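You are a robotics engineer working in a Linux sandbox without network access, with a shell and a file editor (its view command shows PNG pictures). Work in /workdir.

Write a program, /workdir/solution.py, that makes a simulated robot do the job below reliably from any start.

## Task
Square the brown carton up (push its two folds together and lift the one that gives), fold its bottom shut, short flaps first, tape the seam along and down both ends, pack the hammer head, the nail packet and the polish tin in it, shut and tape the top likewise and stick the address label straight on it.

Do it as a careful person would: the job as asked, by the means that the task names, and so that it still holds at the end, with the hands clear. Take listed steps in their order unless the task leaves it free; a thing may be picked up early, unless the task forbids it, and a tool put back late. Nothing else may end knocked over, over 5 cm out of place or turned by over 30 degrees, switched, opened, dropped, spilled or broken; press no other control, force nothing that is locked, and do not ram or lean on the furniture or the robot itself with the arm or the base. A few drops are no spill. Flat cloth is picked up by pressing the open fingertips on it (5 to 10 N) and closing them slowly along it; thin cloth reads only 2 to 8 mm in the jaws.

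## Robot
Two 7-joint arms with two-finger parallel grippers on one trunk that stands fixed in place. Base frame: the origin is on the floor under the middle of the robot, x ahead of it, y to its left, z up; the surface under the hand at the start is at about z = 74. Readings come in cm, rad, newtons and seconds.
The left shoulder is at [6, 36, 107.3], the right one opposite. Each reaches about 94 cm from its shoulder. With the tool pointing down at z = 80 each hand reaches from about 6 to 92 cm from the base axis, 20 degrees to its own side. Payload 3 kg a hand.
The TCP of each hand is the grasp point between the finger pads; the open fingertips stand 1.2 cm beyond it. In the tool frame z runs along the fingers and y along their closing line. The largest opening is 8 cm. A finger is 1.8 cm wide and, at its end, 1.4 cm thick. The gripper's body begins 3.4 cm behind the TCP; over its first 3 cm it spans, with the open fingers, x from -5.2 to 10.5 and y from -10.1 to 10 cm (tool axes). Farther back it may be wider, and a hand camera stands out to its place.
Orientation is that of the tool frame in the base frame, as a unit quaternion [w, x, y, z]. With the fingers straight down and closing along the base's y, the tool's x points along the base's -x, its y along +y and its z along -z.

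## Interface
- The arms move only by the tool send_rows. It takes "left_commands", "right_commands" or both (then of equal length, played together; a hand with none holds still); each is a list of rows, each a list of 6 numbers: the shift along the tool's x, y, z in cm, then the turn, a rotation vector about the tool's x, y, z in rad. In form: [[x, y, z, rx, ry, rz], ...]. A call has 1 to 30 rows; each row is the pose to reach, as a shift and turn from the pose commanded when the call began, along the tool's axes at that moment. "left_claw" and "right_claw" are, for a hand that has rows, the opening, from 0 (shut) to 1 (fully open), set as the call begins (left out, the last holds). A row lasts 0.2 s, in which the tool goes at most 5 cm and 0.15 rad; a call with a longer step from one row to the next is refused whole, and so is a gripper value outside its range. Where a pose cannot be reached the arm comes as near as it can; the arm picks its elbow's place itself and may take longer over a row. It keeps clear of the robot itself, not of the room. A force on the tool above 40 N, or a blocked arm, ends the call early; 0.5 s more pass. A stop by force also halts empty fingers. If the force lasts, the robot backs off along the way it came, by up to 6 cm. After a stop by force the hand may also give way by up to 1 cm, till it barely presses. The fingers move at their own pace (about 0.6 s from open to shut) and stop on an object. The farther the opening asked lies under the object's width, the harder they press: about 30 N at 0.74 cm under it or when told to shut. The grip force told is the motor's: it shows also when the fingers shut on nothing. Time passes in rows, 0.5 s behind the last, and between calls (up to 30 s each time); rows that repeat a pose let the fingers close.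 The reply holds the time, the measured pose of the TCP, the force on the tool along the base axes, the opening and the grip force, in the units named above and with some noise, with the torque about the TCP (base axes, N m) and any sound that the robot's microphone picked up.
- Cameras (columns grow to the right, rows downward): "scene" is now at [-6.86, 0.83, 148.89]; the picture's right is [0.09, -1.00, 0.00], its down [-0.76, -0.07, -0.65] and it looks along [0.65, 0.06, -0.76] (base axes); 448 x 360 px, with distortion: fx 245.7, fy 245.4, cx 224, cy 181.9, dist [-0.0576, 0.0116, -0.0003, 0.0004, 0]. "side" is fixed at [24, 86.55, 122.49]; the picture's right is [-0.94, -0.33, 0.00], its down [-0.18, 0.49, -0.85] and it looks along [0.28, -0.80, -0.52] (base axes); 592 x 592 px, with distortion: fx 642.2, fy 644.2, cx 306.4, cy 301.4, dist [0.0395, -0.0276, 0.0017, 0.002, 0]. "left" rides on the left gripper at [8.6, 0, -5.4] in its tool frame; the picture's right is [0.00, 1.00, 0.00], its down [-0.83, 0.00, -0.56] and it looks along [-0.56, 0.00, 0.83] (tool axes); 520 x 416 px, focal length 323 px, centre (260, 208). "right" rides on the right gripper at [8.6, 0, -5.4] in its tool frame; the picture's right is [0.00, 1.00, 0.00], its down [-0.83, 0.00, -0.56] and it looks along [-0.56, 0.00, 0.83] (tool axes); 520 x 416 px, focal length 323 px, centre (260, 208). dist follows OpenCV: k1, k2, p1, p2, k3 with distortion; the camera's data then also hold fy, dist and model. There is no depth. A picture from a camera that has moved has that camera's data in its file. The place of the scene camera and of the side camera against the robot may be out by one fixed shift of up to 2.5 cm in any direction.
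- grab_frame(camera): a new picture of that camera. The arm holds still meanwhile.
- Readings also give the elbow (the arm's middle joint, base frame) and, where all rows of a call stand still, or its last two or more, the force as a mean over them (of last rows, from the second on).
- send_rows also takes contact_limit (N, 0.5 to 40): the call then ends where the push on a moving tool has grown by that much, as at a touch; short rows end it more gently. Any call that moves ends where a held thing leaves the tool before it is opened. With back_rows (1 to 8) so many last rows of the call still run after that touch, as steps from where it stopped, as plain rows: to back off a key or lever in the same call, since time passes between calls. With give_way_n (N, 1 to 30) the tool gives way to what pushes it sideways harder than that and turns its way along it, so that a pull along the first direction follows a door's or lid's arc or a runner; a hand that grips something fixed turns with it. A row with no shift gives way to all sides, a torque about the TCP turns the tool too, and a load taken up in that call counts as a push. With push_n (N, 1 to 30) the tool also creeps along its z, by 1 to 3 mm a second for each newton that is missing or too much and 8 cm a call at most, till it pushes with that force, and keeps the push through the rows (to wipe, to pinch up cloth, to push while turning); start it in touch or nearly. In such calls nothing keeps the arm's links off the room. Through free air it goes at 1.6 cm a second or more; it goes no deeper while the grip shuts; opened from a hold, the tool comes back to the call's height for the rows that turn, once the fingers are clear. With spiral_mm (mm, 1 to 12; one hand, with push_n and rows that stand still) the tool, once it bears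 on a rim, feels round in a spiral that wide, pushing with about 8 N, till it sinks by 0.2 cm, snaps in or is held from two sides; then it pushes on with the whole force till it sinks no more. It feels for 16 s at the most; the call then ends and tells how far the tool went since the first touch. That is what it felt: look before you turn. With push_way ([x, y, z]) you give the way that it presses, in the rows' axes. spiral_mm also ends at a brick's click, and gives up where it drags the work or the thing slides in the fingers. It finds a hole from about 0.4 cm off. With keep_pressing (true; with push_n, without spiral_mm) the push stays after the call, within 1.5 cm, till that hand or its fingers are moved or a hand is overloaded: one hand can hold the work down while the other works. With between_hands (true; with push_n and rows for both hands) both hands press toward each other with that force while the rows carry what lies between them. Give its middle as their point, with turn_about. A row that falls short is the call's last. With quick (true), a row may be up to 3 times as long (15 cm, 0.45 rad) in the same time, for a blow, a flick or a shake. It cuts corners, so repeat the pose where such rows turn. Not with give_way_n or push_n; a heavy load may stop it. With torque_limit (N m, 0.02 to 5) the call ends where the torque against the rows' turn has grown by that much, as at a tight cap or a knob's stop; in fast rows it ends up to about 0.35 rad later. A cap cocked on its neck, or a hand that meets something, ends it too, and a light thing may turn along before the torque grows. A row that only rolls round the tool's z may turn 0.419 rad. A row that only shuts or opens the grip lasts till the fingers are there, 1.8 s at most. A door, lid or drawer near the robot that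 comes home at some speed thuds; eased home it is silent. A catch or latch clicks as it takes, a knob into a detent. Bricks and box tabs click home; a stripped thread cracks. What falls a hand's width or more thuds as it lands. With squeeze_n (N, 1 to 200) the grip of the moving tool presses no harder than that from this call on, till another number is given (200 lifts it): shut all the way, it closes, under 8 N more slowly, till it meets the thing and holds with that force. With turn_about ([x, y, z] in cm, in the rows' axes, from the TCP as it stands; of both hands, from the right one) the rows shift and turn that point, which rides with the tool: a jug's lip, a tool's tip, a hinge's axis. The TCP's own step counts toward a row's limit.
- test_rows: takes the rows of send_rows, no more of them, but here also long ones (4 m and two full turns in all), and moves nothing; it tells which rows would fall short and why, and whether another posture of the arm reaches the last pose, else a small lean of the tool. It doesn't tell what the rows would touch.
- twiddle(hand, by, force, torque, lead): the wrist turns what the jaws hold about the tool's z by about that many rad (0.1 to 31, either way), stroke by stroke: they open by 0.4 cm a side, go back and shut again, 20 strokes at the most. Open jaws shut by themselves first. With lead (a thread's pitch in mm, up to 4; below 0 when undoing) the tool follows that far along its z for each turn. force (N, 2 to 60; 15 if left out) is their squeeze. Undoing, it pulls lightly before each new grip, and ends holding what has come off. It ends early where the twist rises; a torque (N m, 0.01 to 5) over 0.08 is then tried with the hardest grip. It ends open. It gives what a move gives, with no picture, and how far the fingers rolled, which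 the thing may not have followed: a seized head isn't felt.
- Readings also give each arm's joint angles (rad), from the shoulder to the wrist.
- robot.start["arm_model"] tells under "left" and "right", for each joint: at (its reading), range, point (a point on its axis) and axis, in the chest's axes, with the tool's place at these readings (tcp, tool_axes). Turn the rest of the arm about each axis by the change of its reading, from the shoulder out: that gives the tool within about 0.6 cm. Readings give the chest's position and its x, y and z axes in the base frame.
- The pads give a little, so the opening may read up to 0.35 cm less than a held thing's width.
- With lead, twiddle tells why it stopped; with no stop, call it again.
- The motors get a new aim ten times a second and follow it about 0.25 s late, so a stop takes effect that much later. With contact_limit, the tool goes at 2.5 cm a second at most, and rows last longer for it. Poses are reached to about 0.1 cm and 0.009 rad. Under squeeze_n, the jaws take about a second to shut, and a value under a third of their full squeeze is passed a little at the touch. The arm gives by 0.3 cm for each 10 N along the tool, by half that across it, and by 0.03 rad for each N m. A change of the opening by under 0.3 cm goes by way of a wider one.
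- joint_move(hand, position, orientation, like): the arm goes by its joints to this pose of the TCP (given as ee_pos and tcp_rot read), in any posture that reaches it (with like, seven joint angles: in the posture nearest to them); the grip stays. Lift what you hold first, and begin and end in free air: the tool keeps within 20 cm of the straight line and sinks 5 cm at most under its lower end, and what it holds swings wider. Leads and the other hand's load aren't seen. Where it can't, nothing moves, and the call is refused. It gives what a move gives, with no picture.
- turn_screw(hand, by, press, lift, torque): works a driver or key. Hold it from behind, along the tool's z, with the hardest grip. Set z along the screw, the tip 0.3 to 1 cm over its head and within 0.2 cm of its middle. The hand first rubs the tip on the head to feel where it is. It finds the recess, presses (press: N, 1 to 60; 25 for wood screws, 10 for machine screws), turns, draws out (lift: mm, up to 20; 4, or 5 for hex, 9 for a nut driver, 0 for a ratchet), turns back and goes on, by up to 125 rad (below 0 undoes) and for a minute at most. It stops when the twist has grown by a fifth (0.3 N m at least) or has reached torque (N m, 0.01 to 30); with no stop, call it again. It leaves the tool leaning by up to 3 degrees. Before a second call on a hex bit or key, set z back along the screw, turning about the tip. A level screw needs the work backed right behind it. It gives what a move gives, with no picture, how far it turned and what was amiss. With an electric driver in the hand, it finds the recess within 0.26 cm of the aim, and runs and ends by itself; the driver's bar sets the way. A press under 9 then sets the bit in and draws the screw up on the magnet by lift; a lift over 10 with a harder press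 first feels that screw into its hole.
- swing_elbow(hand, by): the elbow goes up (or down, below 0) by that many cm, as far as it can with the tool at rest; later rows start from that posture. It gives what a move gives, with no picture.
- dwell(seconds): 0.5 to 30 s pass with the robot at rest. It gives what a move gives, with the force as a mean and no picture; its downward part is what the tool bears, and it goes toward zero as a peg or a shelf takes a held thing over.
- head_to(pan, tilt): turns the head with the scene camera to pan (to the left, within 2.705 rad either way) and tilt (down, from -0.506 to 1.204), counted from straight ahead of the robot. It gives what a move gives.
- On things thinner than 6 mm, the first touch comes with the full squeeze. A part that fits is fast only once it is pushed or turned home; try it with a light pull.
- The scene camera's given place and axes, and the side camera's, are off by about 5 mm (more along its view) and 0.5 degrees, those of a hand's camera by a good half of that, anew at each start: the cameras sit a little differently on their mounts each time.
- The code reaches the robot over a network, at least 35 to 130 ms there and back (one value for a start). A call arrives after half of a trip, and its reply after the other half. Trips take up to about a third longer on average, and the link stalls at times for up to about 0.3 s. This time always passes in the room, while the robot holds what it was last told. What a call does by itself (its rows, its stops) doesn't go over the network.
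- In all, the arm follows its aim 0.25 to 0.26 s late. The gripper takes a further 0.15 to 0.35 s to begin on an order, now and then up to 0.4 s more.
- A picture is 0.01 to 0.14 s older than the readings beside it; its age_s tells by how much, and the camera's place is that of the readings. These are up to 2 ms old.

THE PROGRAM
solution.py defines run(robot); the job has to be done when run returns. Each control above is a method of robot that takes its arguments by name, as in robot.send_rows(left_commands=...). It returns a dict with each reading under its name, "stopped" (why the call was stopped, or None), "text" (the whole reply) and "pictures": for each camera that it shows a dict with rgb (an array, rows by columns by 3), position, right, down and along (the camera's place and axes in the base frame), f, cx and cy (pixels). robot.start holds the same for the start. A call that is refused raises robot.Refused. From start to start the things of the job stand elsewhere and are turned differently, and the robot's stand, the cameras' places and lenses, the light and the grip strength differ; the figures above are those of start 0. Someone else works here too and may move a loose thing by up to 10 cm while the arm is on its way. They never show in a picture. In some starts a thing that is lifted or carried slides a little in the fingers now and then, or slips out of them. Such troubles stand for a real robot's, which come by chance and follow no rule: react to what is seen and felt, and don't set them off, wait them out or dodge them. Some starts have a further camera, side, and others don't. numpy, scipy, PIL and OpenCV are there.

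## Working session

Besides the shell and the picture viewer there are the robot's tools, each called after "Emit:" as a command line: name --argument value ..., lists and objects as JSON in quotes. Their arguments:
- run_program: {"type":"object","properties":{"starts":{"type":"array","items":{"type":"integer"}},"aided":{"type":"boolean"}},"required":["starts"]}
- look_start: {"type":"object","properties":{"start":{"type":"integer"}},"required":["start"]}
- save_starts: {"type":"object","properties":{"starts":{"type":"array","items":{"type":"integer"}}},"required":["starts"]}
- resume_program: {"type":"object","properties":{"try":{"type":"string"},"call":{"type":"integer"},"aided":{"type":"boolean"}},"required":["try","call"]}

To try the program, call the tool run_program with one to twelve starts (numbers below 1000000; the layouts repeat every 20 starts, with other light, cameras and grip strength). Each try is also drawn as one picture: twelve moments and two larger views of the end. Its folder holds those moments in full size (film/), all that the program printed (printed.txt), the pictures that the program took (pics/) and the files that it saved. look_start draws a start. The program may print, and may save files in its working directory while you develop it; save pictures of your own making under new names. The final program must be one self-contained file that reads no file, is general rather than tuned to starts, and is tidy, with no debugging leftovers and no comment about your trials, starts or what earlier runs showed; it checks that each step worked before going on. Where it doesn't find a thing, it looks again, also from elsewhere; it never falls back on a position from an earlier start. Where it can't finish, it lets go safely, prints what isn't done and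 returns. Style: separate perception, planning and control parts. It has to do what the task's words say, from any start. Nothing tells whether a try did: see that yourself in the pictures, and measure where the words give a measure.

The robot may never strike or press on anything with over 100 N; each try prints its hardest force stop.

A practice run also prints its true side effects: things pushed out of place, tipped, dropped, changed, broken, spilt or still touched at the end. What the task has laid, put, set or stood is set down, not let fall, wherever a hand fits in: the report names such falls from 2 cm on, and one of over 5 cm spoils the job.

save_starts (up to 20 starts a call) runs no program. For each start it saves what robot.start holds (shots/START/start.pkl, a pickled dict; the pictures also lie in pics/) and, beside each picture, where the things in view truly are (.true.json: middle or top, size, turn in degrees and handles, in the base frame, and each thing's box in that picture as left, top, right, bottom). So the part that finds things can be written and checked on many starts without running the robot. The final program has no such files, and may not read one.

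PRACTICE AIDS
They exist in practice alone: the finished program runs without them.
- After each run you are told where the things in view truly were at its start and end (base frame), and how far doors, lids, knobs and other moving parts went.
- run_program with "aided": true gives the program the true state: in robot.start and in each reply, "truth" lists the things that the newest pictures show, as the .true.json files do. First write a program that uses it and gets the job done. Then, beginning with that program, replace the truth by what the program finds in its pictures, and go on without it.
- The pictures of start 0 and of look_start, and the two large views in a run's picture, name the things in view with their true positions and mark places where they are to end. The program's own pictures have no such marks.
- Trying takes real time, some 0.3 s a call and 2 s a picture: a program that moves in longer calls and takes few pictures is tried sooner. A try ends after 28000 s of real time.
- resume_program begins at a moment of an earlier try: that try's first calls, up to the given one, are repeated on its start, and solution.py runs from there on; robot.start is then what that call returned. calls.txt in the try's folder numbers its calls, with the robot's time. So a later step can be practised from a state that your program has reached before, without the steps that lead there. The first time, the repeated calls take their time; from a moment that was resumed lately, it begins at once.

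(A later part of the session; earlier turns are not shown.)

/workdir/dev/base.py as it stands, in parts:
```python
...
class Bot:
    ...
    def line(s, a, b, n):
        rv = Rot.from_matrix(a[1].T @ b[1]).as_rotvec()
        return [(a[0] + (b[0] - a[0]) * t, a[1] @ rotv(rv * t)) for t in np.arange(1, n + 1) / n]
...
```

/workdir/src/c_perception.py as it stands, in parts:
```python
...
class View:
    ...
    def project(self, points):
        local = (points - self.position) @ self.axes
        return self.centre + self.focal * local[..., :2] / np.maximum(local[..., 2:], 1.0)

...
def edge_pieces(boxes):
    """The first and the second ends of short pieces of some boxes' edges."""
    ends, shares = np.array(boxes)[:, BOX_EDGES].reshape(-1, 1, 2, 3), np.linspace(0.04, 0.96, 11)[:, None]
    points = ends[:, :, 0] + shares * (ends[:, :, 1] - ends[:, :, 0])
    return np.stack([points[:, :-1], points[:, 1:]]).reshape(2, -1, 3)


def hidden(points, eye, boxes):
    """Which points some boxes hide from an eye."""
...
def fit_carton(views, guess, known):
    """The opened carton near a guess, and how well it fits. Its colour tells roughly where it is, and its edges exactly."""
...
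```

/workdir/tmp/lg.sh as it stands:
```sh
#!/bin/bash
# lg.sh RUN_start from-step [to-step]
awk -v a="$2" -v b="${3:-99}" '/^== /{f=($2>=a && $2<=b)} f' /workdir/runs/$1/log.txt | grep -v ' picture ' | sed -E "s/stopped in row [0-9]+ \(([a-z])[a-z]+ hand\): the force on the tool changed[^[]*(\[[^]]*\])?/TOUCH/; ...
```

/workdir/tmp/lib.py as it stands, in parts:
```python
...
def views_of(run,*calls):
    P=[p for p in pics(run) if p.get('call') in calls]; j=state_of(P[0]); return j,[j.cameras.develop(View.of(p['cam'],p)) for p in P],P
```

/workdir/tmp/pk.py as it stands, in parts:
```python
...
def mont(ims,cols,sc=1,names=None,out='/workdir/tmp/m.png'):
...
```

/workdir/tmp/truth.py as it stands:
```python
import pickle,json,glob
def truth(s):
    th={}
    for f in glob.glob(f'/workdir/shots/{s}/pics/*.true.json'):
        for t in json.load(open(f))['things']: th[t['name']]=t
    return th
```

```bash
cd /workdir && W=210 tmp/lg.sh 055_start30 6 6
```

```text
== 6 shut and tape the bottom site (60.0,13.0,-2.5)
95 s6 L[1.9 11.9 24.8] F[-0.9 0.1 -0.1] T0.02 w0.98 R[ 7.6 -12.3 25.1] F[-0.3 -0.1 0.3] T0.03 w0.96 
96 s6 L[2.1 10.8 22. ] F[-0.3 -0.5 -0.2] T0.04 w0.98 R[ 7.6 -11. 21.7] F[-0.5 0.2 0.5] T0.01 w0.96 
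97 s6 c L[2.2 3.4 19.3] F[0.9 1.2 6.5] T0.11 w1.04 R[7.7 -3.6 19.6] F[3.2 -0.3 7.5] T0.06 w0.93 
98 s6 L[2.2 3.4 18.2] F[3. -3.7 6.7] T0.11 w1.03 R[7.5 -3.6 18.4] F[1.8 3.8 8.1] T0.11 w0.96 
99 s6 dwel L[2.2 3.4 18.2] F[1.3 -2.6 5.7] T0.05 w1.03 R[7.5 -3.6 18.3] F[1.5 3.4 6. ] T0.09 w0.96 
100 s6 p L[2.1 3.4 18.2] F[2.7 -2.1 5.7] T0.08 w1.03 R[7.5 -3.6 17.8] F[-0.5 2.9 11.9] T0.08 w0.96 
101 s6 L[2.1 10.3 25.1] F[0.6 0.3 -0.1] T0.03 w0.99 R[7.5 -3.7 17.8] F[0.2 -0.6 12. ] T0.06 w0.96 
102 s6 L[-7.1 5.5 25.3] F[-0.3 0.6 0.1] T0.03 w6.44 R[7.5 -3.7 17.8] F[-1.2 -0.1 11.7] T0.06 w0.96 
 near: hands 1.8 fixed 19.3
103 s6 L[-6.9 -0.1 18.2] F[-0.9 -1.1 5.9] T0.18 w6.43 R[7.5 -3.7 17.8] F[-0.1 1. 11.2] T0.08 w0.96 
 near: hands 1.9 fixed 19.5
104 s6 p L[-6.9 -0.2 17.6] F[-4.4 -0.4 17. ] T0.22 w6.43 R[7.5 -3.7 17.8] F[0.1 1.9 10.8] T0.09 w0.96 
 near: hands 2.5 fixed 22.7
105 s6 L[-6.9 -0.2 17.6] F[-4.3 -0.3 17.8] T0.24 w6.43 R[10.3 -11.7 25. ] F[0.3 -0.1 -0.6] T0.03 w0.96 
106 s6 L[-6.9 -0.2 17.6] F[-4.4 -0.8 17.9] T0.22 w6.43 R[10.1 -15.2 32.6] F[-0.6 0.2 1.2] T0.02 w7.98 
 carton (60.2,12.3,2.0) [90 90 90] true (60.0,12.6,-0.4) bbf=90 btf=1 bw=92 fbf=90 ftf=0 lbf=95 ltf=0 lw=88 rbf=94 rtf=-0 rw=88
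108 s6 L[-7. 1.5 17.6] F[-4.2 0.9 17.5] T0.22 w6.43 R[ 8.1 -36.5 19.8] F[-0.1 0.1 0.9] T0.03 w7.98 
 found tape gun (72.6,-21.7,10.4) [([72.4, -21.6], 10.0, 0)]
110 s6 L[-7. 1.5 17.6] F[-4.3 -0.4 17. ] T0.20 w6.44 R[ 7.8 -36.4 7.3] F[-0.3 -0.5 -0.4] T0.01 w4.79 
111 s6 c L[-7. 1.6 17.7] F[-2.3 -0.1 17.4] T0.20 w6.44 R[ 7.7 -36.6 2.8] F[0.3 -0.6 0. ] T0.04 w4.79 
112 s6 L[-7. 1.6 17.7] F[-1.7 -0. 18. ] T0.20 w6.44 R[ 7.7 -36.6 2.8] F[-2.4 0.5 5.7] T0.41 w2.20 
113 s6 L[-7. 1.6 17.7] F[1.2 -0. 14.4] T0.19 w6.44 R[ 7.4 -36.5 25.7] F[-0.2 0.6 2. ] T0.06 w0.00 stopped in row 8 (right hand): the held thing left the tool; the commanded pose is now the measured one ['stoppe
 TROUBLE a move was stopped (stopped in row 8 (right hand): the held thing left the tool; the commanded pose is now the measured one) ['run_gun', 'shift', 'go', 'move', 'move']
114 s6 L[-6.9 1.6 17.7] F[1.1 -0.6 15.8] T0.13 w6.44 R[ 7.9 -15.3 32.5] F[0.4 -1. 0. ] T0.03 w7.98 
 carton (60.5,12.3,1.8) [90 90 90] true (60.0,12.7,-0.4) bbf=90 btf=1 bw=92 fbf=90 ftf=-0 lbf=95 ltf=0 lw=88 rbf=94 rtf=-0 rw=88
116 s6 L[-7.2 1.4 17.7] F[1.7 -0.7 16. ] T0.16 w6.43 R[ 7.3 -36.6 19.8] F[0.8 -0.7 0.1] T0.03 w7.98 
 found tape gun (70.5,-24.1,9.6) [([70.3, -24.0], 9.0, 0)]
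118 s6 L[-7.2 1.5 17.7] F[1.7 -0.5 16.8] T0.13 w6.43 R[ 5.5 -39. 19.7] F[0.4 -1.7 0.1] T0.03 w7.98 
 found tape gun (70.5,-24.1,8.9) [([70.3, -24.0], 9.0, 0)]
120 s6 L[-7.2 1.5 17.7] F[1. -0.4 16.5] T0.11 w6.43 R[ 5.4 -39. 7.2] F[0.2 -0.5 0.4] T0.02 w4.79 
121 s6 c L[-7.2 1.5 17.7] F[1.6 -0.5 16.5] T0.16 w6.43 R[ 5.4 -38.9 2.9] F[0.2 -0.1 -0.1] T0.01 w4.79 
122 s6 L[-7.2 1.5 17.7] F[0.7 -0.8 16.4] T0.15 w6.43 R[ 5.3 -38.9 3. ] F[0.4 -0.2 1. ] T0.38 w2.20 
123 s6 L[-7.2 1.5 17.7] F[0.2 -0.8 16. ] T0.14 w6.43 R[ 5.3 -38.9 29.3] F[0.5 0.1 -4.4] T0.27 w2.20 
124 s6 L[-7.2 1.5 17.7] F[0.5 -0.5 17.2] T0.19 w6.43 R[17.3 -0.3 29.6] F[-0.9 -0.8 -4.8] T0.09 w2.20 
125 s6 c L[-7.2 1.5 17.7] F[1.1 0.8 17.5] T0.20 w6.43 R[15.1 -0. 29.6] F[1.4 0.6 -3.5] T0.15 w2.20 TOUCH
126 s6 L[-7.2 1.5 17.7] F[-1.9 0.7 17.5] T0.14 w6.43 R[14.6 -0. 29.8] F[5. -0.1 -3.5] T0.92 w2.20 ['rip']
127 s6 L[-7.2 1.5 17.7] F[-1.7 0.1 17.7] T0.19 w6.43 R[14.7 -0. 30.9] F[6. -0.2 -4.2] T0.90 w2.20 ['rip']
128 s6 L[-7.3 1.5 17.7] F[-2.8 0.6 18.3] T0.16 w6.43 R[14.6 -0.1 32.4] F[4.5 -0.3 -4.1] T0.95 w2.20 ['rip']
129 s6 L[-7.2 1.5 17.7] F[-1.2 0.8 17.2] T0.23 w6.44 R[12.3 0. 33.9] F[4.1 -0. -4.1] T0.64 w2.21 
130 s6 L[-7.3 1.5 17.7] F[-2.6 0.9 17.8] T0.25 w6.44 R[12.1 0. 33.9] F[5.1 0.1 -5.1] T0.90 w2.21 
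131 s6 L[-7.2 1.5 17.7] F[-0.7 0.2 17.3] T0.14 w6.44 R[11.6 0.1 36.3] F[0.3 1. -4.4] T0.07 w2.18 ['rip']
132 s6 L[-7.2 1.5 17.7] F[0.5 -0.8 15.6] T0.14 w6.44 R[11.1 0. 36. ] F[-1.1 0.4 -3.9] T0.12 w2.18 
133 s6 p L[-7.2 1.5 17.7] F[0.4 0.4 16.8] T0.18 w6.44 R[11.1 0.1 35.7] F[0. 0.1 3.3] T0.22 w2.18 
134 s6 p L[-7.2 1.5 17.7] F[0.6 0.1 17.5] T0.16 w6.44 R[9.4 0. 35.7] F[0.7 -0.1 4.9] T0.16 w2.18 ['rip']
 near: hands 2.2 fixed 23.5
135 s6 p L[-7.2 1.5 17.7] F[0.3 -0.2 17.4] T0.15 w6.44 R[6.8 0.1 35.6] F[0.9 0.5 2.9] T0.09 w2.18 ['rip']
 near: hands 1.3 fixed 10.3
136 s6 L[-0. 6.1 18. ] F[-0.1 0.2 -0.3] T0.02 w6.42 R[6.8 0.1 35.6] F[0.7 -0.2 2.8] T0.22 w2.18 
137 s6 p L[0. 6.1 17.7] F[-3.7 0.4 17.1] T0.25 w6.48 
138 s6 p L[0. 6.1 17.7] F[-4.1 0.4 17.7] T0.24 w6.48 R[-5.9 -0.1 35.5] F[1.3 -0. 4. ] T0.21 w2.18 ['rip, rip, rip, rip, rip']
139 s6 p L[0. 6.1 17.7] F[-3.1 -0.6 18.5] T0.19 w6.46 R[-20.2 0. 32. ] F[0.4 0.2 2.3] T0.62 w2.18 ['rip, rip, rip']
140 s6 p L[0. 6.1 17.7] F[-3.5 1.7 17.4] T0.24 w6.46 R[-20.6 0. 31.8] F[1.3 -0. 3.2] T0.72 w2.18 ['rip']
141 s6 L[0. 6.1 17.7] F[-4. 1.2 16.7] T0.26 w6.46 R[-28.2 -0.1 24.9] F[0.7 -0.4 -4.3] T0.26 w2.18 
142 s6 L[0.1 6.1 17.7] F[-3.2 -0.3 17.7] T0.22 w6.46 R[-28.2 -0.1 24.9] F[0.1 -0.7 -4.2] T0.28 w2.18 
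143 s6 c L[0.1 6. 17.7] F[-3.5 0.6 18.1] T0.23 w6.46 R[-27.2 0. 24.8] F[-0.1 0. -3.6] T0.30 w2.18 TOUCH
144 s6 L[0.1 6. 17.7] F[-2.2 0.9 16.2] T0.22 w6.46 R[-27.2 -0. 24.7] F[-3. 0.4 -3.8] T0.59 w2.18 
145 s6 L[0.1 6. 17.7] F[-0.5 -0.1 16.8] T0.22 w6.46 R[-27.1 -0.1 24.8] F[-4. 0.1 -4.5] T0.79 w2.18 
146 s6 L[0.1 6. 17.7] F[-0.6 -0.3 15.5] T0.24 w6.46 R[-27.1 -0. 24.8] F[-4.8 0.3 -3.1] T0.77 w2.18 
147 s6 L[0.1 6. 17.7] F[-0.2 -1. 15.7] T0.27 w6.46 R[-27. -0. 25.4] F[-5.8 0.5 -4.1] T0.88 w2.18 
148 s6 L[0.1 6. 17.7] F[0.4 -0.4 15.9] T0.27 w6.46 R[-27. 0.1 23.6] F[-5.7 0.6 -3.3] T0.80 w2.18 ['rip']
149 s6 L[0.1 6. 17.7] F[-0.1 -1.2 17.3] T0.22 w6.46 R[-27. -0. 22.] F[-6. 1.3 -3.8] T0.77 w2.18 ['rip']
150 s6 L[0.2 6. 17.7] F[0.6 -0.3 18.4] T0.26 w6.45 R[-24.2 -0. 25.8] F[-3.8 0.3 -4.1] T0.81 w2.22 ['rip']
151 s6 L[0.1 6.1 17.7] F[0.6 -1.7 15.3] T0.25 w6.45 R[-21.8 -0.1 27.9] F[-0.9 0. -3.7] T0.46 w2.22 
152 s6 L[0.2 6.1 17.7] F[0.3 -0.7 19. ] T0.31 w6.45 R[-20.7 0. 28.6] F[-6.6 -0.4 -1.9] T0.95 w2.22 ['snap']
153 s6 L[0.2 6.1 17.7] F[1.8 -0.9 15.1] T0.22 w6.42 R[1.1 -4.1 38. ] F[0.6 0.2 -3.9] T0.19 w2.21 
154 s6 L[0.1 6.2 17.7] F[1.3 -1. 15.3] T0.29 w6.42 R[ 7.5 -36.7 4.9] F[0.3 -0. 0.7] T0.05 w0.01 stopped in row 22 (right hand): the held thing left the tool; the commanded pose is now the measured one ['thud', 
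 TROUBLE a move was stopped (stopped in row 22 (right hand): the held thing left the tool; the commanded pose is now the measured one) ['run_gun', 'put_back', 'go', 'move', 'move']
155 s6 L[0.1 6.2 17.7] F[0.3 1. 17.5] T0.22 w6.42 R[ 7.6 -15.4 32.8] F[1. 0.8 0. ] T0.02 w7.98 
 carton (60.7,12.6,2.4) [90 90 90] true (60.2,12.7,0.0) bbf=90 btf=1 bw=92 fbf=90 ftf=-0 lbf=95 ltf=0 lw=88 rbf=94 rtf=-0 rw=88
157 s6 L[-0. 5.9 17.7] F[1.4 0.7 16.3] T0.23 w6.42 R[ 4.5 -39.2 19.8] F[0.3 0.1 -0.4] T0.05 w7.98 
 found tape gun (75.4,-26.3,32.7) [([70.3, -24.0], 9.0, 0)]
159 s6 L[-0. 5.8 17.7] F[2.4 -0.2 16.4] T0.24 w6.42 R[10.7 -43. 19.9] F[0.4 -0.3 -0.8] T0.03 w7.98 
 found tape gun (75.4,-26.2,32.5) [([75.2, -26.2], 32.0, 0)]
161 s6 L[-0. 5.9 17.7] F[2.1 -1.1 16. ] T0.22 w6.42 R[10.7 -42.7 7.2] F[-0.3 -0.2 -0.1] T0.06 w4.74 
162 s6 c L[-0. 5.9 17.7] F[2.2 1.3 15.7] T0.24 w6.42 R[10.8 -42.8 3. ] F[-0.3 -0.2 0.1] T0.00 w4.74 
163 s6 L[-0. 5.9 17.7] F[0.9 0.3 16.2] T0.19 w6.42 R[10.8 -42.8 3. ] F[-2.1 0.8 0.9] T0.22 w2.18 
164 s6 L[-0. 5.9 17.7] F[0.6 -0.1 17.4] T0.20 w6.42 R[11. -43.1 29.1] F[0.8 0.5 -3.1] T0.30 w2.18 
165 s6 L[-0. 5.8 17.7] F[0.5 0.7 16. ] T0.21 w6.42 R[12.5 -33.5 32.1] F[0.4 -0.3 -3.8] T0.25 w2.18 ['right hand out of reach, approached as far as the arm can: row 7 (row 7: the arm is stretched; short by 0.7 c
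166 s6 L[-0. 5.8 17.7] F[0.4 0.7 16.6] T0.22 w6.42 R[12.5 -33.2 32. ] F[0. 0.6 -4.3] T0.26 w2.18 ['right hand out of reach, approached as far as the arm can: row 1 (row 1: the arm is stretched; short by 2.0 cm 
 TROUBLE the right hand fell short ['run_gun', 'tape_far_end', 'roll', 'go', 'move', 'move']
```

```bash
cd /workdir && for s in 31 33 34 35 23 36 37; do echo "--- $s"; W=200 tmp/lg.sh 055_start$s 4 4 | grep " carton"; done; cat src/c_perception.py
```

```text
--- 31
 carton (53.0,-0.1,-89.5) [ 3. -2. 9.] true (52.9,-0.1,-89.6) bbf=0 btf=1 bw=89 fbf=0 ftf=0 lbf=96 ltf=0 lw=91 rbf=96 rtf=-0 rw=91
 carton (53.0,-0.2,-90.3) [ 1. -0. 96.] true (52.9,-0.1,-89.6) bbf=0 btf=1 bw=89 fbf=0 ftf=0 lbf=96 ltf=0 lw=91 rbf=96 rtf=-0 rw=91
 carton (53.0,-0.1,-89.2) [ 3. -1. 97.] true (52.9,-0.2,-90.4) bbf=0 btf=1 bw=90 fbf=0 ftf=0 lbf=97 ltf=0 lw=90 rbf=98 rtf=-0 rw=90
--- 33
 carton (55.9,-3.0,-91.8) [1. 1. 9.] true (56.0,-3.1,-91.6) bbf=0 btf=0 bw=89 fbf=0 ftf=0 lbf=94 ltf=0 lw=91 rbf=96 rtf=0 rw=91
 carton (55.9,-3.1,-92.2) [1. 1. 9.] true (56.0,-3.1,-91.6) bbf=0 btf=0 bw=89 fbf=0 ftf=0 lbf=94 ltf=0 lw=91 rbf=96 rtf=0 rw=91
 carton (56.0,-3.0,-92.3) [ 1. 1. 11.] true (56.0,-3.0,-92.0) bbf=0 btf=0 bw=90 fbf=0 ftf=0 lbf=98 ltf=0 lw=90 rbf=97 rtf=0 rw=90
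 carton (56.0,-3.0,-92.4) [ 1. 0. 98.] true (56.0,-3.0,-92.0) bbf=0 btf=0 bw=90 fbf=0 ftf=0 lbf=98 ltf=0 lw=90 rbf=97 rtf=0 rw=90
 carton (56.0,-3.1,-92.4) [ 2. -1. 99.] true (56.0,-3.1,-92.4) bbf=0 btf=0 bw=90 fbf=0 ftf=0 lbf=98 ltf=0 lw=90 rbf=97 rtf=0 rw=90
--- 34
 carton (53.8,6.1,-91.8) [1. 1. 8.] true (53.8,6.0,-93.2) bbf=0 btf=-0 bw=91 fbf=0 ftf=0 lbf=95 ltf=0 lw=89 rbf=95 rtf=-0 rw=89
 carton (53.8,6.1,-91.9) [1. 1. 8.] true (53.8,6.0,-93.2) bbf=0 btf=-0 bw=91 fbf=0 ftf=0 lbf=95 ltf=0 lw=89 rbf=95 rtf=-0 rw=89
 carton (53.9,6.1,-90.9) [1. 0. 7.] true (53.8,6.1,-91.6) bbf=0 btf=0 bw=90 fbf=0 ftf=0 lbf=98 ltf=0 lw=90 rbf=97 rtf=-0 rw=90
 carton (53.9,6.1,-91.3) [ 1. 0. 98.] true (53.8,6.1,-91.6) bbf=0 btf=0 bw=90 fbf=0 ftf=0 lbf=98 ltf=0 lw=90 rbf=97 rtf=-0 rw=90
 carton (53.9,6.2,-90.8) [ 2. 0. 99.] true (53.8,6.1,-91.6) bbf=0 btf=0 bw=90 fbf=0 ftf=0 lbf=99 ltf=0 lw=90 rbf=97 rtf=-0 rw=90
--- 35
 carton (54.2,-0.1,-88.7) [ 4. -1. 6.] true (54.0,-0.1,-88.8) bbf=0 btf=0 bw=89 fbf=0 ftf=0 lbf=98 ltf=0 lw=91 rbf=96 rtf=-0 rw=91
 carton (54.2,-0.1,-88.8) [ 4. -1. 6.] true (54.0,-0.1,-88.8) bbf=0 btf=0 bw=89 fbf=0 ftf=0 lbf=98 ltf=0 lw=91 rbf=96 rtf=-0 rw=91
 carton (54.3,-0.2,-88.3) [ 3. -1. 6.] true (54.1,-0.2,-89.2) bbf=0 btf=1 bw=90 fbf=0 ftf=0 lbf=98 ltf=0 lw=90 rbf=100 rtf=-0 rw=90
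 carton (54.3,-0.2,-88.5) [ 3. -1. 5.] true (54.1,-0.2,-89.2) bbf=0 btf=1 bw=90 fbf=0 ftf=0 lbf=98 ltf=0 lw=90 rbf=100 rtf=-0 rw=90
 carton (54.1,-0.3,-87.8) [ 2. -1. 4.] true (54.1,-0.2,-88.4) bbf=0 btf=1 bw=90 fbf=0 ftf=0 lbf=98 ltf=0 lw=90 rbf=100 rtf=-0 rw=90
--- 23
 carton (48.4,2.6,-97.4) [-0. 2. -1.] true (48.5,2.6,-97.2) bbf=0 btf=-0 bw=89 fbf=0 ftf=0 lbf=96 ltf=0 lw=91 rbf=95 rtf=-0 rw=91
 carton (48.5,2.7,-97.2) [ 1. 0. 96.] true (48.5,2.6,-97.2) bbf=0 btf=-0 bw=89 fbf=0 ftf=0 lbf=96 ltf=0 lw=91 rbf=95 rtf=-0 rw=91
 carton (48.5,2.7,-97.2) [ 1. -1. 98.] true (48.5,2.7,-97.2) bbf=0 btf=0 bw=90 fbf=0 ftf=0 lbf=99 ltf=0 lw=90 rbf=96 rtf=-0 rw=90
--- 36
 carton (49.1,2.1,-86.7) [ 2. -0. 88.] true (49.0,2.1,-86.0) bbf=0 btf=1 bw=89 fbf=0 ftf=0 lbf=97 ltf=0 lw=91 rbf=96 rtf=-0 rw=91
--- 37
 carton (48.7,6.2,-91.9) [ 2. 1. 89.] true (48.7,6.0,-92.0) bbf=0 btf=0 bw=90 fbf=0 ftf=0 lbf=94 ltf=0 lw=90 rbf=96 rtf=0 rw=90


# ======================================================================================================
# Perception
# ======================================================================================================

@dataclass(frozen=True)
class View:
    """A hand camera's picture with the camera's place; the columns of axes are its right, down and along."""
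    hand: str
    rgb: np.ndarray
    position: np.ndarray
    axes: np.ndarray
    focal: float
    centre: np.ndarray
    tint: np.ndarray = None     # log of red/green, green/blue and brightness, each against the table's
    valid: np.ndarray = None    # pixels that the fingers do not hide

    @staticmethod
    def of(hand, picture):
        axes = np.column_stack([picture[name] for name in ('right', 'down', 'along')])
        return View(hand, picture['rgb'], vec(*picture['position']), Rotation.from_matrix(axes).as_matrix(),
                    picture['f'], vec(picture['cx'], picture['cy']) - 0.5)

    def remounted(self, mount):
        """The view with its camera shifted (cm) and turned (degrees) in its own axes."""
        return replace(self, position=self.position + self.axes @ mount[:3], axes=self.axes @ rot(mount[3:], 1.0))

    def project(self, points):
        local = (points - self.position) @ self.axes
        return self.centre + self.focal * local[..., :2] / np.maximum(local[..., 2:], 1.0)

    def rays(self, pixels):
        return unit(np.column_stack([(pixels - self.centre) / self.focal, np.ones(len(pixels))]) @ self.axes.T)

    def sample(self, image, points):
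        """Values of an image where points (rows by columns by 3) are seen; zero outside the picture."""
        pixels = self.project(points).astype(np.float32)
        return cv2.remap(image.astype(np.float32), pixels[..., 0], pixels[..., 1], cv2.INTER_LINEAR)


def finger_free(shape):
    """Mask of the pixels that the open fingers leave free."""
    rows, columns = np.indices(shape[:2]) / vec(*shape[:2])[:, None, None]
    return ((rows < 0.66) | (np.abs(columns - 0.5) < 0.19)).astype(np.float32)


def calibrate_mounts(views, table):
    """Shift and turn of each hand's camera on its mount, such that features seen twice line up."""
    sift = cv2.SIFT_create(nfeatures=1500, contrastThreshold=0.012)
    features = [sift.detectAndCompute(cv2.cvtColor(view.rgb, cv2.COLOR_RGB2GRAY), finger_free(view.rgb.shape).astype(np.uint8))
                for view in views]
    pairs = []
    for (i, (points_i, marks_i)), (j, (points_j, marks_j)) in itertools.combinations(enumerate(features), 2):
        if min(len(points_i), len(points_j)) < 2:
            continue
        matches = [m for m, second in cv2.BFMatcher().knnMatch(marks_i, marks_j, k=2) if m.distance < 0.8 * second.distance]
        if matches:
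            pairs.append((i, j, np.array([points_i[m.queryIdx].pt for m in matches]) - 0.25,
                          np.array([points_j[m.trainIdx].pt for m in matches]) - 0.25))

    def misses(mounts):
        """For each match, by how much its two rays miss each other and at what height."""
        moved = [view.remounted(mounts[:6] if view.hand == 'left' else mounts[6:]) for view in views]
        gaps, heights = [], []
        for i, j, pixels_i, pixels_j in pairs:
            first, second, offset = moved[i].rays(pixels_i), moved[j].rays(pixels_j), moved[j].position - moved[i].position
            normal = np.cross(first, second)
            size = np.linalg.norm(normal, axis=1) + 1e-9
            gaps.append(normal @ offset / size)
            heights.append(moved[i].position[2] + first[:, 2] * np.sum(np.cross(offset, second) * normal, axis=1) / size ** 2)
        return np.concatenate(gaps), np.concatenate(heights) - table

    mounts = np.zeros(12)
    if pairs:
        gaps, heights = misses(mounts)
        good = (np.abs(gaps) < 1.5) & (heights > -2.5) & (heights < 30)
        for scale in (0.3, 0.1, 0.05):
            mounts = optimize.least_squares(lambda m: np.r_[misses(m)[0][good], 0.15 * m], mounts, loss='cauchy', f_scale=scale).x
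    return {'left': mounts[:6], 'right': mounts[6:]}


def log_colours(rgb):
    red, green, blue = np.log(cv2.GaussianBlur(rgb.astype(np.float32), (0, 0), 1.0) + 6).transpose(2, 0, 1)
    return np.dstack([red - green, green - blue, (red + green + blue) / 3])


def table_colour(views, table):
    """Log colour of the bare table: of the brown that one camera's views show there, the part that is less yellow than card."""
    ahead = np.dstack([*np.meshgrid(np.arange(45.0, 65), np.arange(-50.0, 60)), np.full((110, 20), table)])
    colours = np.vstack([view.sample(log_colours(view.rgb), ahead)[view.sample(finger_free(view.rgb.shape), ahead) > 0.99]
                         for view in views])
    brown = colours[np.abs(colours[:, 0] - np.median(colours[:, 0])) < 0.07]
    return np.median(brown[np.abs(brown[:, 1] - np.percentile(brown[:, 1], 20)) < 0.04], axis=0)


class Cameras:
    """Knows how the hand cameras sit on their mounts and how the table looks to each."""

    def __init__(self, views, table):
        self.mounts = calibrate_mounts(views, table)
        self.table_colour = {hand: table_colour([view for view in views if view.hand == hand], table) for hand in SIDE}

    def develop(self, view):
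        return replace(view.remounted(self.mounts[view.hand]), valid=finger_free(view.rgb.shape),
                       tint=log_colours(view.rgb) - self.table_colour[view.hand])


def ramp(values, against, certain):
    """Evidence that goes from -1 at one value to 1 at the other."""
    return np.clip(2 * (values - against) / (certain - against) - 1, -1, 1)


def evidence(view, colour):
    """How much each pixel speaks for a colour, from -1 to 1."""
    redness, yellowness, lightness = view.tint.transpose(2, 0, 1)
    warmth = redness + yellowness
    grey = ramp(warmth, -0.06, -0.25)
    if colour == 'blue':
        values = np.minimum(grey, cv2.dilate(ramp(warmth, -0.56, -0.72), np.ones((61, 61))))
    elif colour == 'white':
        values = cv2.morphologyEx(np.minimum(grey, ramp(lightness, 0.0, 0.5)), cv2.MORPH_CLOSE, np.ones((9, 9)))
    else:
        values = {'grey': grey, 'wood': -grey, 'red': ramp(redness, 0.1, 0.3), 'card': ramp(yellowness, 0.015, 0.08),
                  'tape': ramp(yellowness, 0.3, 0.5)}[colour]
    return cv2.GaussianBlur(values.astype(np.float32), (0, 0), 1.2)


def fill_parts(shape, outlines):
    """Mask of the convex hulls of some sets of pixels."""
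    mask = np.zeros(shape, np.uint8)
    for pixels in outlines:
        cv2.fillConvexPoly(mask, cv2.convexHull(np.rint(16 * np.clip(pixels, -2000, 2500)).astype(np.int32)), 1, shift=4)
    return mask


def silhouette(view, parts):
    return fill_parts(view.rgb.shape[:2], [view.project(part) for part in parts])


CELL = 0.5
PLAN = np.dstack(np.meshgrid(np.arange(10, 115, CELL), np.arange(-70, 85, CELL)))


def within(frame, reach):
    """The plan's cells near a frame."""
    return np.linalg.norm(PLAN - frame.origin[:2], axis=2) < reach


def on_table(table):
    """The plan's cells inside the table's outline."""
    return fill_parts(PLAN.shape[:2], [(table[:, 0] - PLAN[0, 0]) / CELL]) > 0


def climb(score, guess, steps):
    """The parameters, from a guess on, at which a score is highest."""
    simplex = guess + np.vstack([np.zeros(len(guess)), np.diag(steps)])
    return optimize.minimize(lambda p: -score(p), guess, method='Nelder-Mead',
                             options={'initial_simplex': simplex, 'xatol': 0.02, 'fatol': np.inf, 'maxfev': 50 * len(guess)}).x


class Search:
    """Looks for a shape of one colour in some views, disregarding what other, known parts cover."""

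    def __init__(self, views, colour, known=()):
        self.views = views
        self.weights = [view.valid * (1 - cv2.dilate(silhouette(view, known), np.ones((5, 5)))) for view in views]
        self.maps = [evidence(view, colour) * weight for view, weight in zip(views, self.weights)]

    def at(self, points):
        """The evidence at points (rows by columns by 3); zero where no view shows them."""
        total = sum(view.sample(values, points) for view, values in zip(self.views, self.maps))
        return total / (0.3 + sum(view.sample(weight, points) for view, weight in zip(self.views, self.weights)))

    def plan(self, height):
        return self.at(np.dstack([PLAN, np.full(PLAN.shape[:2], height)])).astype(np.float32)

    def spots(self, parts, height, yaws, allowed):
        """For each yaw, the (x, y, yaw) among the allowed cells at which the parts' footprint stands out best at a height."""
        plan = self.plan(height)
        reach = int(np.linalg.norm(np.vstack(parts)[:, :2], axis=1).max() / CELL) + 5
        for yaw in yaws:
            inside = fill_parts((2 * reach + 1,) * 2, [(part @ rot(EZ, yaw).T)[:, :2] / CELL + reach for part in parts]).astype(np.float32)
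            around = cv2.dilate(inside, np.ones((9, 9))) - inside
            response = np.where(allowed, cv2.filter2D(plan, -1, inside / inside.sum() - around / around.sum()), -9)
            yield vec(*PLAN[np.unravel_index(response.argmax(), response.shape)], yaw)

    def score(self, parts):
        return sum(np.vdot(silhouette(view, parts), values) for view, values in zip(self.views, self.maps))

    def fit(self, model, guess, steps):
        """The parameters, from a guess on, at which a model's silhouette covers the most evidence."""
        for share in (1.0, 0.4, 0.15):
            guess = climb(lambda p: self.score(model(p)), guess, share * vec(*steps))
        return guess

    def contrast(self, parts):
        """Mean evidence inside the silhouette less that around it: near 2 for a perfect match."""
        sums = np.zeros((2, 2))
        for view, values, weight in zip(self.views, self.maps, self.weights):
            inside = silhouette(view, parts)
            for k, mask in enumerate((inside, cv2.dilate(inside, np.ones((21, 21))) - inside)):
                sums[k] += np.vdot(mask, values), np.vdot(mask, weight)
        inside, around = sums[:, 0] / (sums[:, 1] + 100)
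        return inside - around


BOX_EDGES = np.array([(k, k | bit) for k in range(8) for bit in (1, 2, 4) if not k & bit])


def edge_pieces(boxes):
    """The first and the second ends of short pieces of some boxes' edges."""
    ends, shares = np.array(boxes)[:, BOX_EDGES].reshape(-1, 1, 2, 3), np.linspace(0.04, 0.96, 11)[:, None]
    points = ends[:, :, 0] + shares * (ends[:, :, 1] - ends[:, :, 0])
    return np.stack([points[:, :-1], points[:, 1:]]).reshape(2, -1, 3)


def hidden(points, eye, boxes):
    """Which points some boxes hide from an eye."""
    covered = np.zeros(len(points), bool)
    for corners in boxes:
        inverse = np.linalg.inv(corners[[4, 2, 1]] - corners[0])
        crossings = (vec(0.01, 0.99)[:, None, None] - (eye - corners[0]) @ inverse) / ((points - eye) @ inverse + 1e-9)
        covered |= crossings.min(axis=0).max(axis=1) < np.minimum(crossings.max(axis=0).min(axis=1), 1)
    return covered


class Edges:
    """Tells how well the edges of some boxes, near a first place, lie on steps of brightness in views blurred by some pixels."""

    def __init__(self, views, boxes, known, blur):
        middles = edge_pieces(boxes).mean(axis=0)
        self.views = views
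        self.slopes = [17 * np.hypot(blur, 1) * np.dstack(np.gradient(cv2.GaussianBlur(view.tint @ (0, -1, 1), (0, 0), blur))) for view in views]
        self.seen = [(view.sample(view.valid, middles[None])[0] > 0.99) & ~hidden(middles, view.position, [*boxes, *known]) for view in views]

    def score(self, boxes):
        """The share of the visible edges' length that shows."""
        pieces, shown, total = edge_pieces(boxes), 0, 1
        for view, slopes, seen in zip(self.views, self.slopes, self.seen):
            if seen.any():
                runs, slope = np.subtract(*view.project(pieces[:, seen])), view.sample(slopes, pieces[:, seen].mean(axis=0)[None])[0]
                lengths = np.linalg.norm(runs, axis=1) + 1e-6
                shown += lengths @ np.tanh(np.abs((slope * runs) @ (1, -1)) / lengths)
                total += lengths.sum()
        return shown / total


GOOD_CONTRAST, GOOD_EDGES = 0.95, 0.5


def level_frame(parameters, level):
    return Frame(vec(*parameters[:2], level), wrap(parameters[2]))


def find_thing(thing, views, level, known, allowed):
    """The frame of a thing that stands on a level among the allowed cells, or None."""
    def model(parameters):
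        return level_frame(parameters, level).place(thing.parts)

    search = Search(views, thing.colour, known)
    height, yaws = (0, range(-30, 31, 10)) if thing is LEAFLET else (thing.size[2], range(0, thing.period, 8))
    spots = search.spots(thing.parts, level + height, yaws, allowed)
    found = search.fit(model, max(spots, key=lambda p: search.score(model(p)) * max(search.contrast(model(p)), 0.01)), (1, 1, 5))
    return level_frame(found, level) if search.contrast(model(found)) > GOOD_CONTRAST else None


def find_table(views, level):
    """Outline (x, y) of the part of the table that the views show."""
    wood = cv2.morphologyEx((Search(views, 'wood').plan(level) > 0.4).astype(np.uint8), cv2.MORPH_OPEN, np.ones((7, 7)))
    _, patches, stats, _ = cv2.connectedComponentsWithStats(wood)
    return cv2.convexHull(PLAN[patches == 1 + stats[1:, cv2.CC_STAT_AREA].argmax()].astype(np.float32))


def find_feeder(views, level, known, allowed):
    """The feeder's frame, with x along its label and away from the label's free end, or None."""
    body = find_thing(FEEDER, views, level, known, allowed)
    label = body and find_thing(LABEL, views, level + FEEDER_TOP, (), within(body, 6))
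    if not label:
        return None
    yaw = label.yaw if label.to_local(body.origin)[0] > 0 else wrap(label.yaw + 180)
    return Frame(label.origin, yaw).moved((-LABEL_ON_FEEDER, 0, -FEEDER_TOP))


def find_flat(views, level, known, allowed, last=None):
    """The flat carton's frame, or None. Its last frame, or else the slots between its upper flaps, tell its ends apart."""
    frame = find_thing(FLAT, views, level, known, allowed)
    if frame is None:
        return None

    def slot_darkness(candidate):
        strips = candidate.to_base(box(np.r_[-10.5:-5.4:0.5, 5.5:10.6:0.5], np.arange(1.5, 4.6, 0.15), (1.0,)).reshape(22, -1, 3))
        seen = [view.sample(view.tint[..., 2], strips).mean(axis=0) for view in views if view.sample(view.valid, strips).min() > 0.99]
        return np.mean([np.median(profile) - profile.min() for profile in seen]) if seen else 0.0

    frame = frame.nearest_turn(last, 180) if last else max((frame, Frame(frame.origin, wrap(frame.yaw + 180))), key=slot_darkness)
    search = Search(views, FLAT.colour, known)
    return level_frame(search.fit(lambda p: level_frame(p, level).place(FLAT.parts), vec(*frame.origin[:2], frame.yaw), (0.4, 0.4, 2)), level)


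def fit_carton(views, guess, known):
    """The opened carton near a guess, and how well it fits. Its colour tells roughly where it is, and its edges exactly."""
    search, loose = Search(views, 'card', known), () if guess.bends == SHUT else guess.bends

    def carton(parameters):
        return replace(guess, frame=level_frame(parameters, guess.frame.origin[2]), bends=tuple(parameters[3:]) or guess.bends)

    def sharpened(parameters):
        def merit(p):
            return edges.score(carton(p).bulk) - 0.0015 * np.abs(p[3:] - loose).sum()

        for blur in (5, 2.5, 1):
            edges = Edges(views, carton(parameters).bulk, known, blur)
            parameters = climb(merit, parameters, blur * np.r_[0.15, 0.15, 0.7, [3] * len(loose)])
        return merit(parameters), carton(parameters)

    place = vec(*guess.frame.origin[:2], guess.frame.yaw)
    rough = np.r_[search.fit(lambda p: carton(p).bulk, place, (3, 3, 8)), loose]
    starts = np.r_[place, loose], rough, search.fit(lambda p: carton(p).bulk, rough, (0.7, 0.7, 3) + (15,) * len(loose))
    return max(map(sharpened, starts), key=lambda fit: fit[0])


def find_carton(views, guesses, known):
    """The opened carton in whichever of some states fits best, or None."""
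    merit, found = max((fit_carton(views, guess, known) for guess in guesses), key=lambda fit: fit[0])
    return found if merit > GOOD_EDGES else None


def coloured_area(views, colour, frame, half_length, half_width):
    """The area (square cm) that shows a colour in a level rectangle around a frame."""
    xs, ys = (np.arange(-half, half + 0.1, CELL) for half in (half_length, half_width))
    return CELL ** 2 * np.sum(Search(views, colour).at(frame.to_base(box(xs, ys, (0,)).reshape(len(xs), -1, 3))) > 0.3)


def measure_tape(views, carton):
    """The share of the seam that tape covers, and how far it runs down the far and the near end."""
    frame, top = carton.frame, carton.stance.top
    across = (-1.2, -0.6, 0.6, 1.2)
    seam = Search(views, 'tape').at(frame.to_base(box(np.arange(-9.5, 9.6, 0.5), across, (top,)).reshape(-1, 4, 3)))
    legs = []
    for side in (1, -1):
        facing = [view for view in views if side * frame.to_local(view.position)[0] > END + 3]
        wall = frame.to_base(box((side * END,), across, top - np.arange(0.5, 4.6, 0.25)).reshape(4, -1, 3))
        legs.append(0.25 * (1 + np.sum(Search(facing, 'tape').at(wall).mean(axis=0) > 0)) if facing else 0.0)
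    return np.mean(seam.mean(axis=1) > 0), legs
```

```bash
cd /workdir && cat tmp/lib.py tmp/pk.py tmp/looks.py; grep -n "picture" runs/055_start35/log.txt | sed -n 1,60p | grep s4; ls runs/055_start35 runs/055_start35/pics | head -30
```

```text
import sys,time,pickle,glob,os; sys.path.insert(0,'/workdir/tmp')
from pk import *
from truth import truth
exec(''.join(open(f).read() for f in sorted(glob.glob('/workdir/src/[a-f]_*.py'))))
np.set_printoptions(precision=2,suppress=True,linewidth=200)
def prep(P,n=8):
    V=[View.of(p['cam'],p) for p in P]; C=Cameras(V[:n],74.0); return [C.develop(v) for v in V]
def draw(v,parts,im=None,col=(0,255,0)):
    im=v.rgb.copy() if im is None else im
    c,_=cv2.findContours(silhouette(v,parts),cv2.RETR_LIST,cv2.CHAIN_APPROX_NONE); cv2.drawContours(im,c,-1,col,1); return im
def fs(f): return 'None' if f is None else '(%.1f,%.1f,%.1f)'%(*f.origin[:2],f.yaw)
_d=open('/workdir/src/dev.py').read(); exec(_d[_d.index('THINGS ='):_d.index('def fs')]); exec(_d[_d.index('def unpack_state'):_d.index('class DevHands')])
class _J: pass
def state_of(p):
    j=_J(); unpack_state(j,p['state']); return j
def views_of(run,*calls):
    P=[p for p in pics(run) if p.get('call') in calls]; j=state_of(P[0]); return j,[j.cameras.develop(View.of(p['cam'],p)) for p in P],P
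import pickle,glob,cv2,numpy as np,sys,json,os
def load(f):
    d=json.load(open(f[:-4]+'.json')); d={k:np.array(v) if isinstance(v,list) else v for k,v in d.items()}; d['rgb']=cv2.imread(f)[...,::-1].copy(); d['name']=f; d['cam']=f[:-4].split('_')[-1]; return d
def pics(run):
    """hand-camera pictures of a run in order; with stage/truth when the harness saved them"""
    r=glob.glob('/workdir/runs/%s*'%run)[0]
    P=[load(f) for f in sorted(glob.glob(r+'/pics/*.png'),key=lambda f:(int(f.split('/')[-1].split('_')[0]),f)) if 'left' in f or 'right' in f]
    if os.path.exists(r+'/shots.pkl'):
        M=pickle.load(open(r+'/shots.pkl','rb'))
        for p,m in zip(P[::-1],M[::-1]): p.update(m)
    return P
def mont(ims,cols,sc=1,names=None,out='/workdir/tmp/m.png'):
    h=max(i.shape[0] for i in ims); w=max(i.shape[1] for i in ims); T=[]
    for k,i in enumerate(ims):
        t=np.zeros((h,w,3),np.uint8); t[:i.shape[0],:i.shape[1]]=i[...,::-1] if i.ndim==3 else i[...,None]
        t=cv2.resize(t,None,fx=sc,fy=sc,interpolation=cv2.INTER_CUBIC if sc>1 else cv2.INTER_AREA)
        if names: cv2.putText(t,names[k],(3,14),0,0.45,(0,255,255),1)
        T.append(t)
    while len(T)%cols: T.append(T[0]*0)
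    cv2.imwrite(out,np.vstack([np.hstack(T[i:i+cols]) for i in range(0,len(T),cols)]))
def show(P,cols,sc): mont([p['rgb'] for p in P],cols,sc,['%s %s %s'%(p['name'].split('/')[-3][:3],p.get('call',p['name'].split('/')[-1][:-4]),p.get('stage','')) for p in P])
exec(open('/workdir/tmp/lib.py').read())
def true_pose(T):
    g=lambda n: vec(*T['brown carton'+n]['centre']) if 'brown carton'+n in T else None
    f,b,l,r=g(''),g(' back wall'),g(' left wall'),g(' right wall')
    if f is None: return None
    if b is not None: c=(f+b)/2
    elif l is not None and r is not None: c=(l+r)/2
    else: return None
    return c[0],c[1],(bearing(l-r) if l is not None and r is not None else T['brown carton']['yaw'])
def looks(runs):
    """(run, call, job state, views, truth) of every look at the opened carton from the lookout"""
    for run in runs:
        if not os.path.exists('/workdir/runs/%s/shots.pkl'%run): continue
        P=[p for p in pics(run) if p.get('state') and p['state']['carton']]
        k=0
        while k<len(P):
            grp=[P[k]]
            if k+1<len(P) and P[k+1]['call']==P[k]['call']+1: grp.append(P[k+1])
            k+=len(grp); j=state_of(grp[0])
            if all(abs(p['position'][2]-111)<1 and abs(np.degrees(np.arccos(-p['along'][2]))-42)<2 for p in grp):
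                T={}; [T.update(p['truth']) for p in grp]
                yield run,grp[0]['call'],j,[j.cameras.develop(View.of(p['cam'],p)) for p in grp],T
def runs_from(n): return sorted(r for r in os.listdir('/workdir/runs') if int(r[:3])>=n)
124:98 s4 picture left
125:99 s4 picture right
131:103 s4 picture left
132:104 s4 picture right
146:117 s4 picture left
147:118 s4 picture right
153:122 s4 picture left
154:123 s4 picture right
168:136 s4 picture left
169:137 s4 picture right
runs/055_start35:
calls.txt
film
film.png
log.txt
pics
printed.txt
shots.pkl
solution.py
states.pkl

runs/055_start35/pics:
000_left.json
000_left.png
000_right.json
000_right.png
000_scene.json
000_scene.png
000_side.json
000_side.png
002_left.json
002_left.png
003_right.json
003_right.png
006_left.json
006_left.png
007_right.json
007_right.png
009_left.json
009_left.png
```

```bash
cd /workdir && cat > tmp/h1.py <<'E'
exec(open('/workdir/tmp/lib.py').read())
j,V,P=views_of('055_start35',98,99)
ims=[]
for b in ((0,0,0),(0,0,95)):
    m,c=fit_carton(V,replace(j.carton,bends=b),()); print(m,c.bends)
    for v in V:
        im=v.rgb.copy()
        pc=edge_pieces(c.bulk); seen=~hidden(pc.mean(0),v.position,c.bulk)
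        for a,bb in zip(*v.project(pc[:,seen])): cv2.line(im,tuple(np.rint(a).astype(int)),tuple(np.rint(bb).astype(int)),(0,255,0),1)
        ims.append(im)
mont([v.rgb for v in V]+ims,2,0.9)
E
python tmp/h1.py
```

```text
0.7397828433146577 (np.float64(3.020798620277639), np.float64(-0.24164528298299923), np.float64(6.3301342664083595))
0.71683886535876 (np.float64(2.417345936228686), np.float64(-0.006973925670207668), np.float64(94.99728026624501))
```

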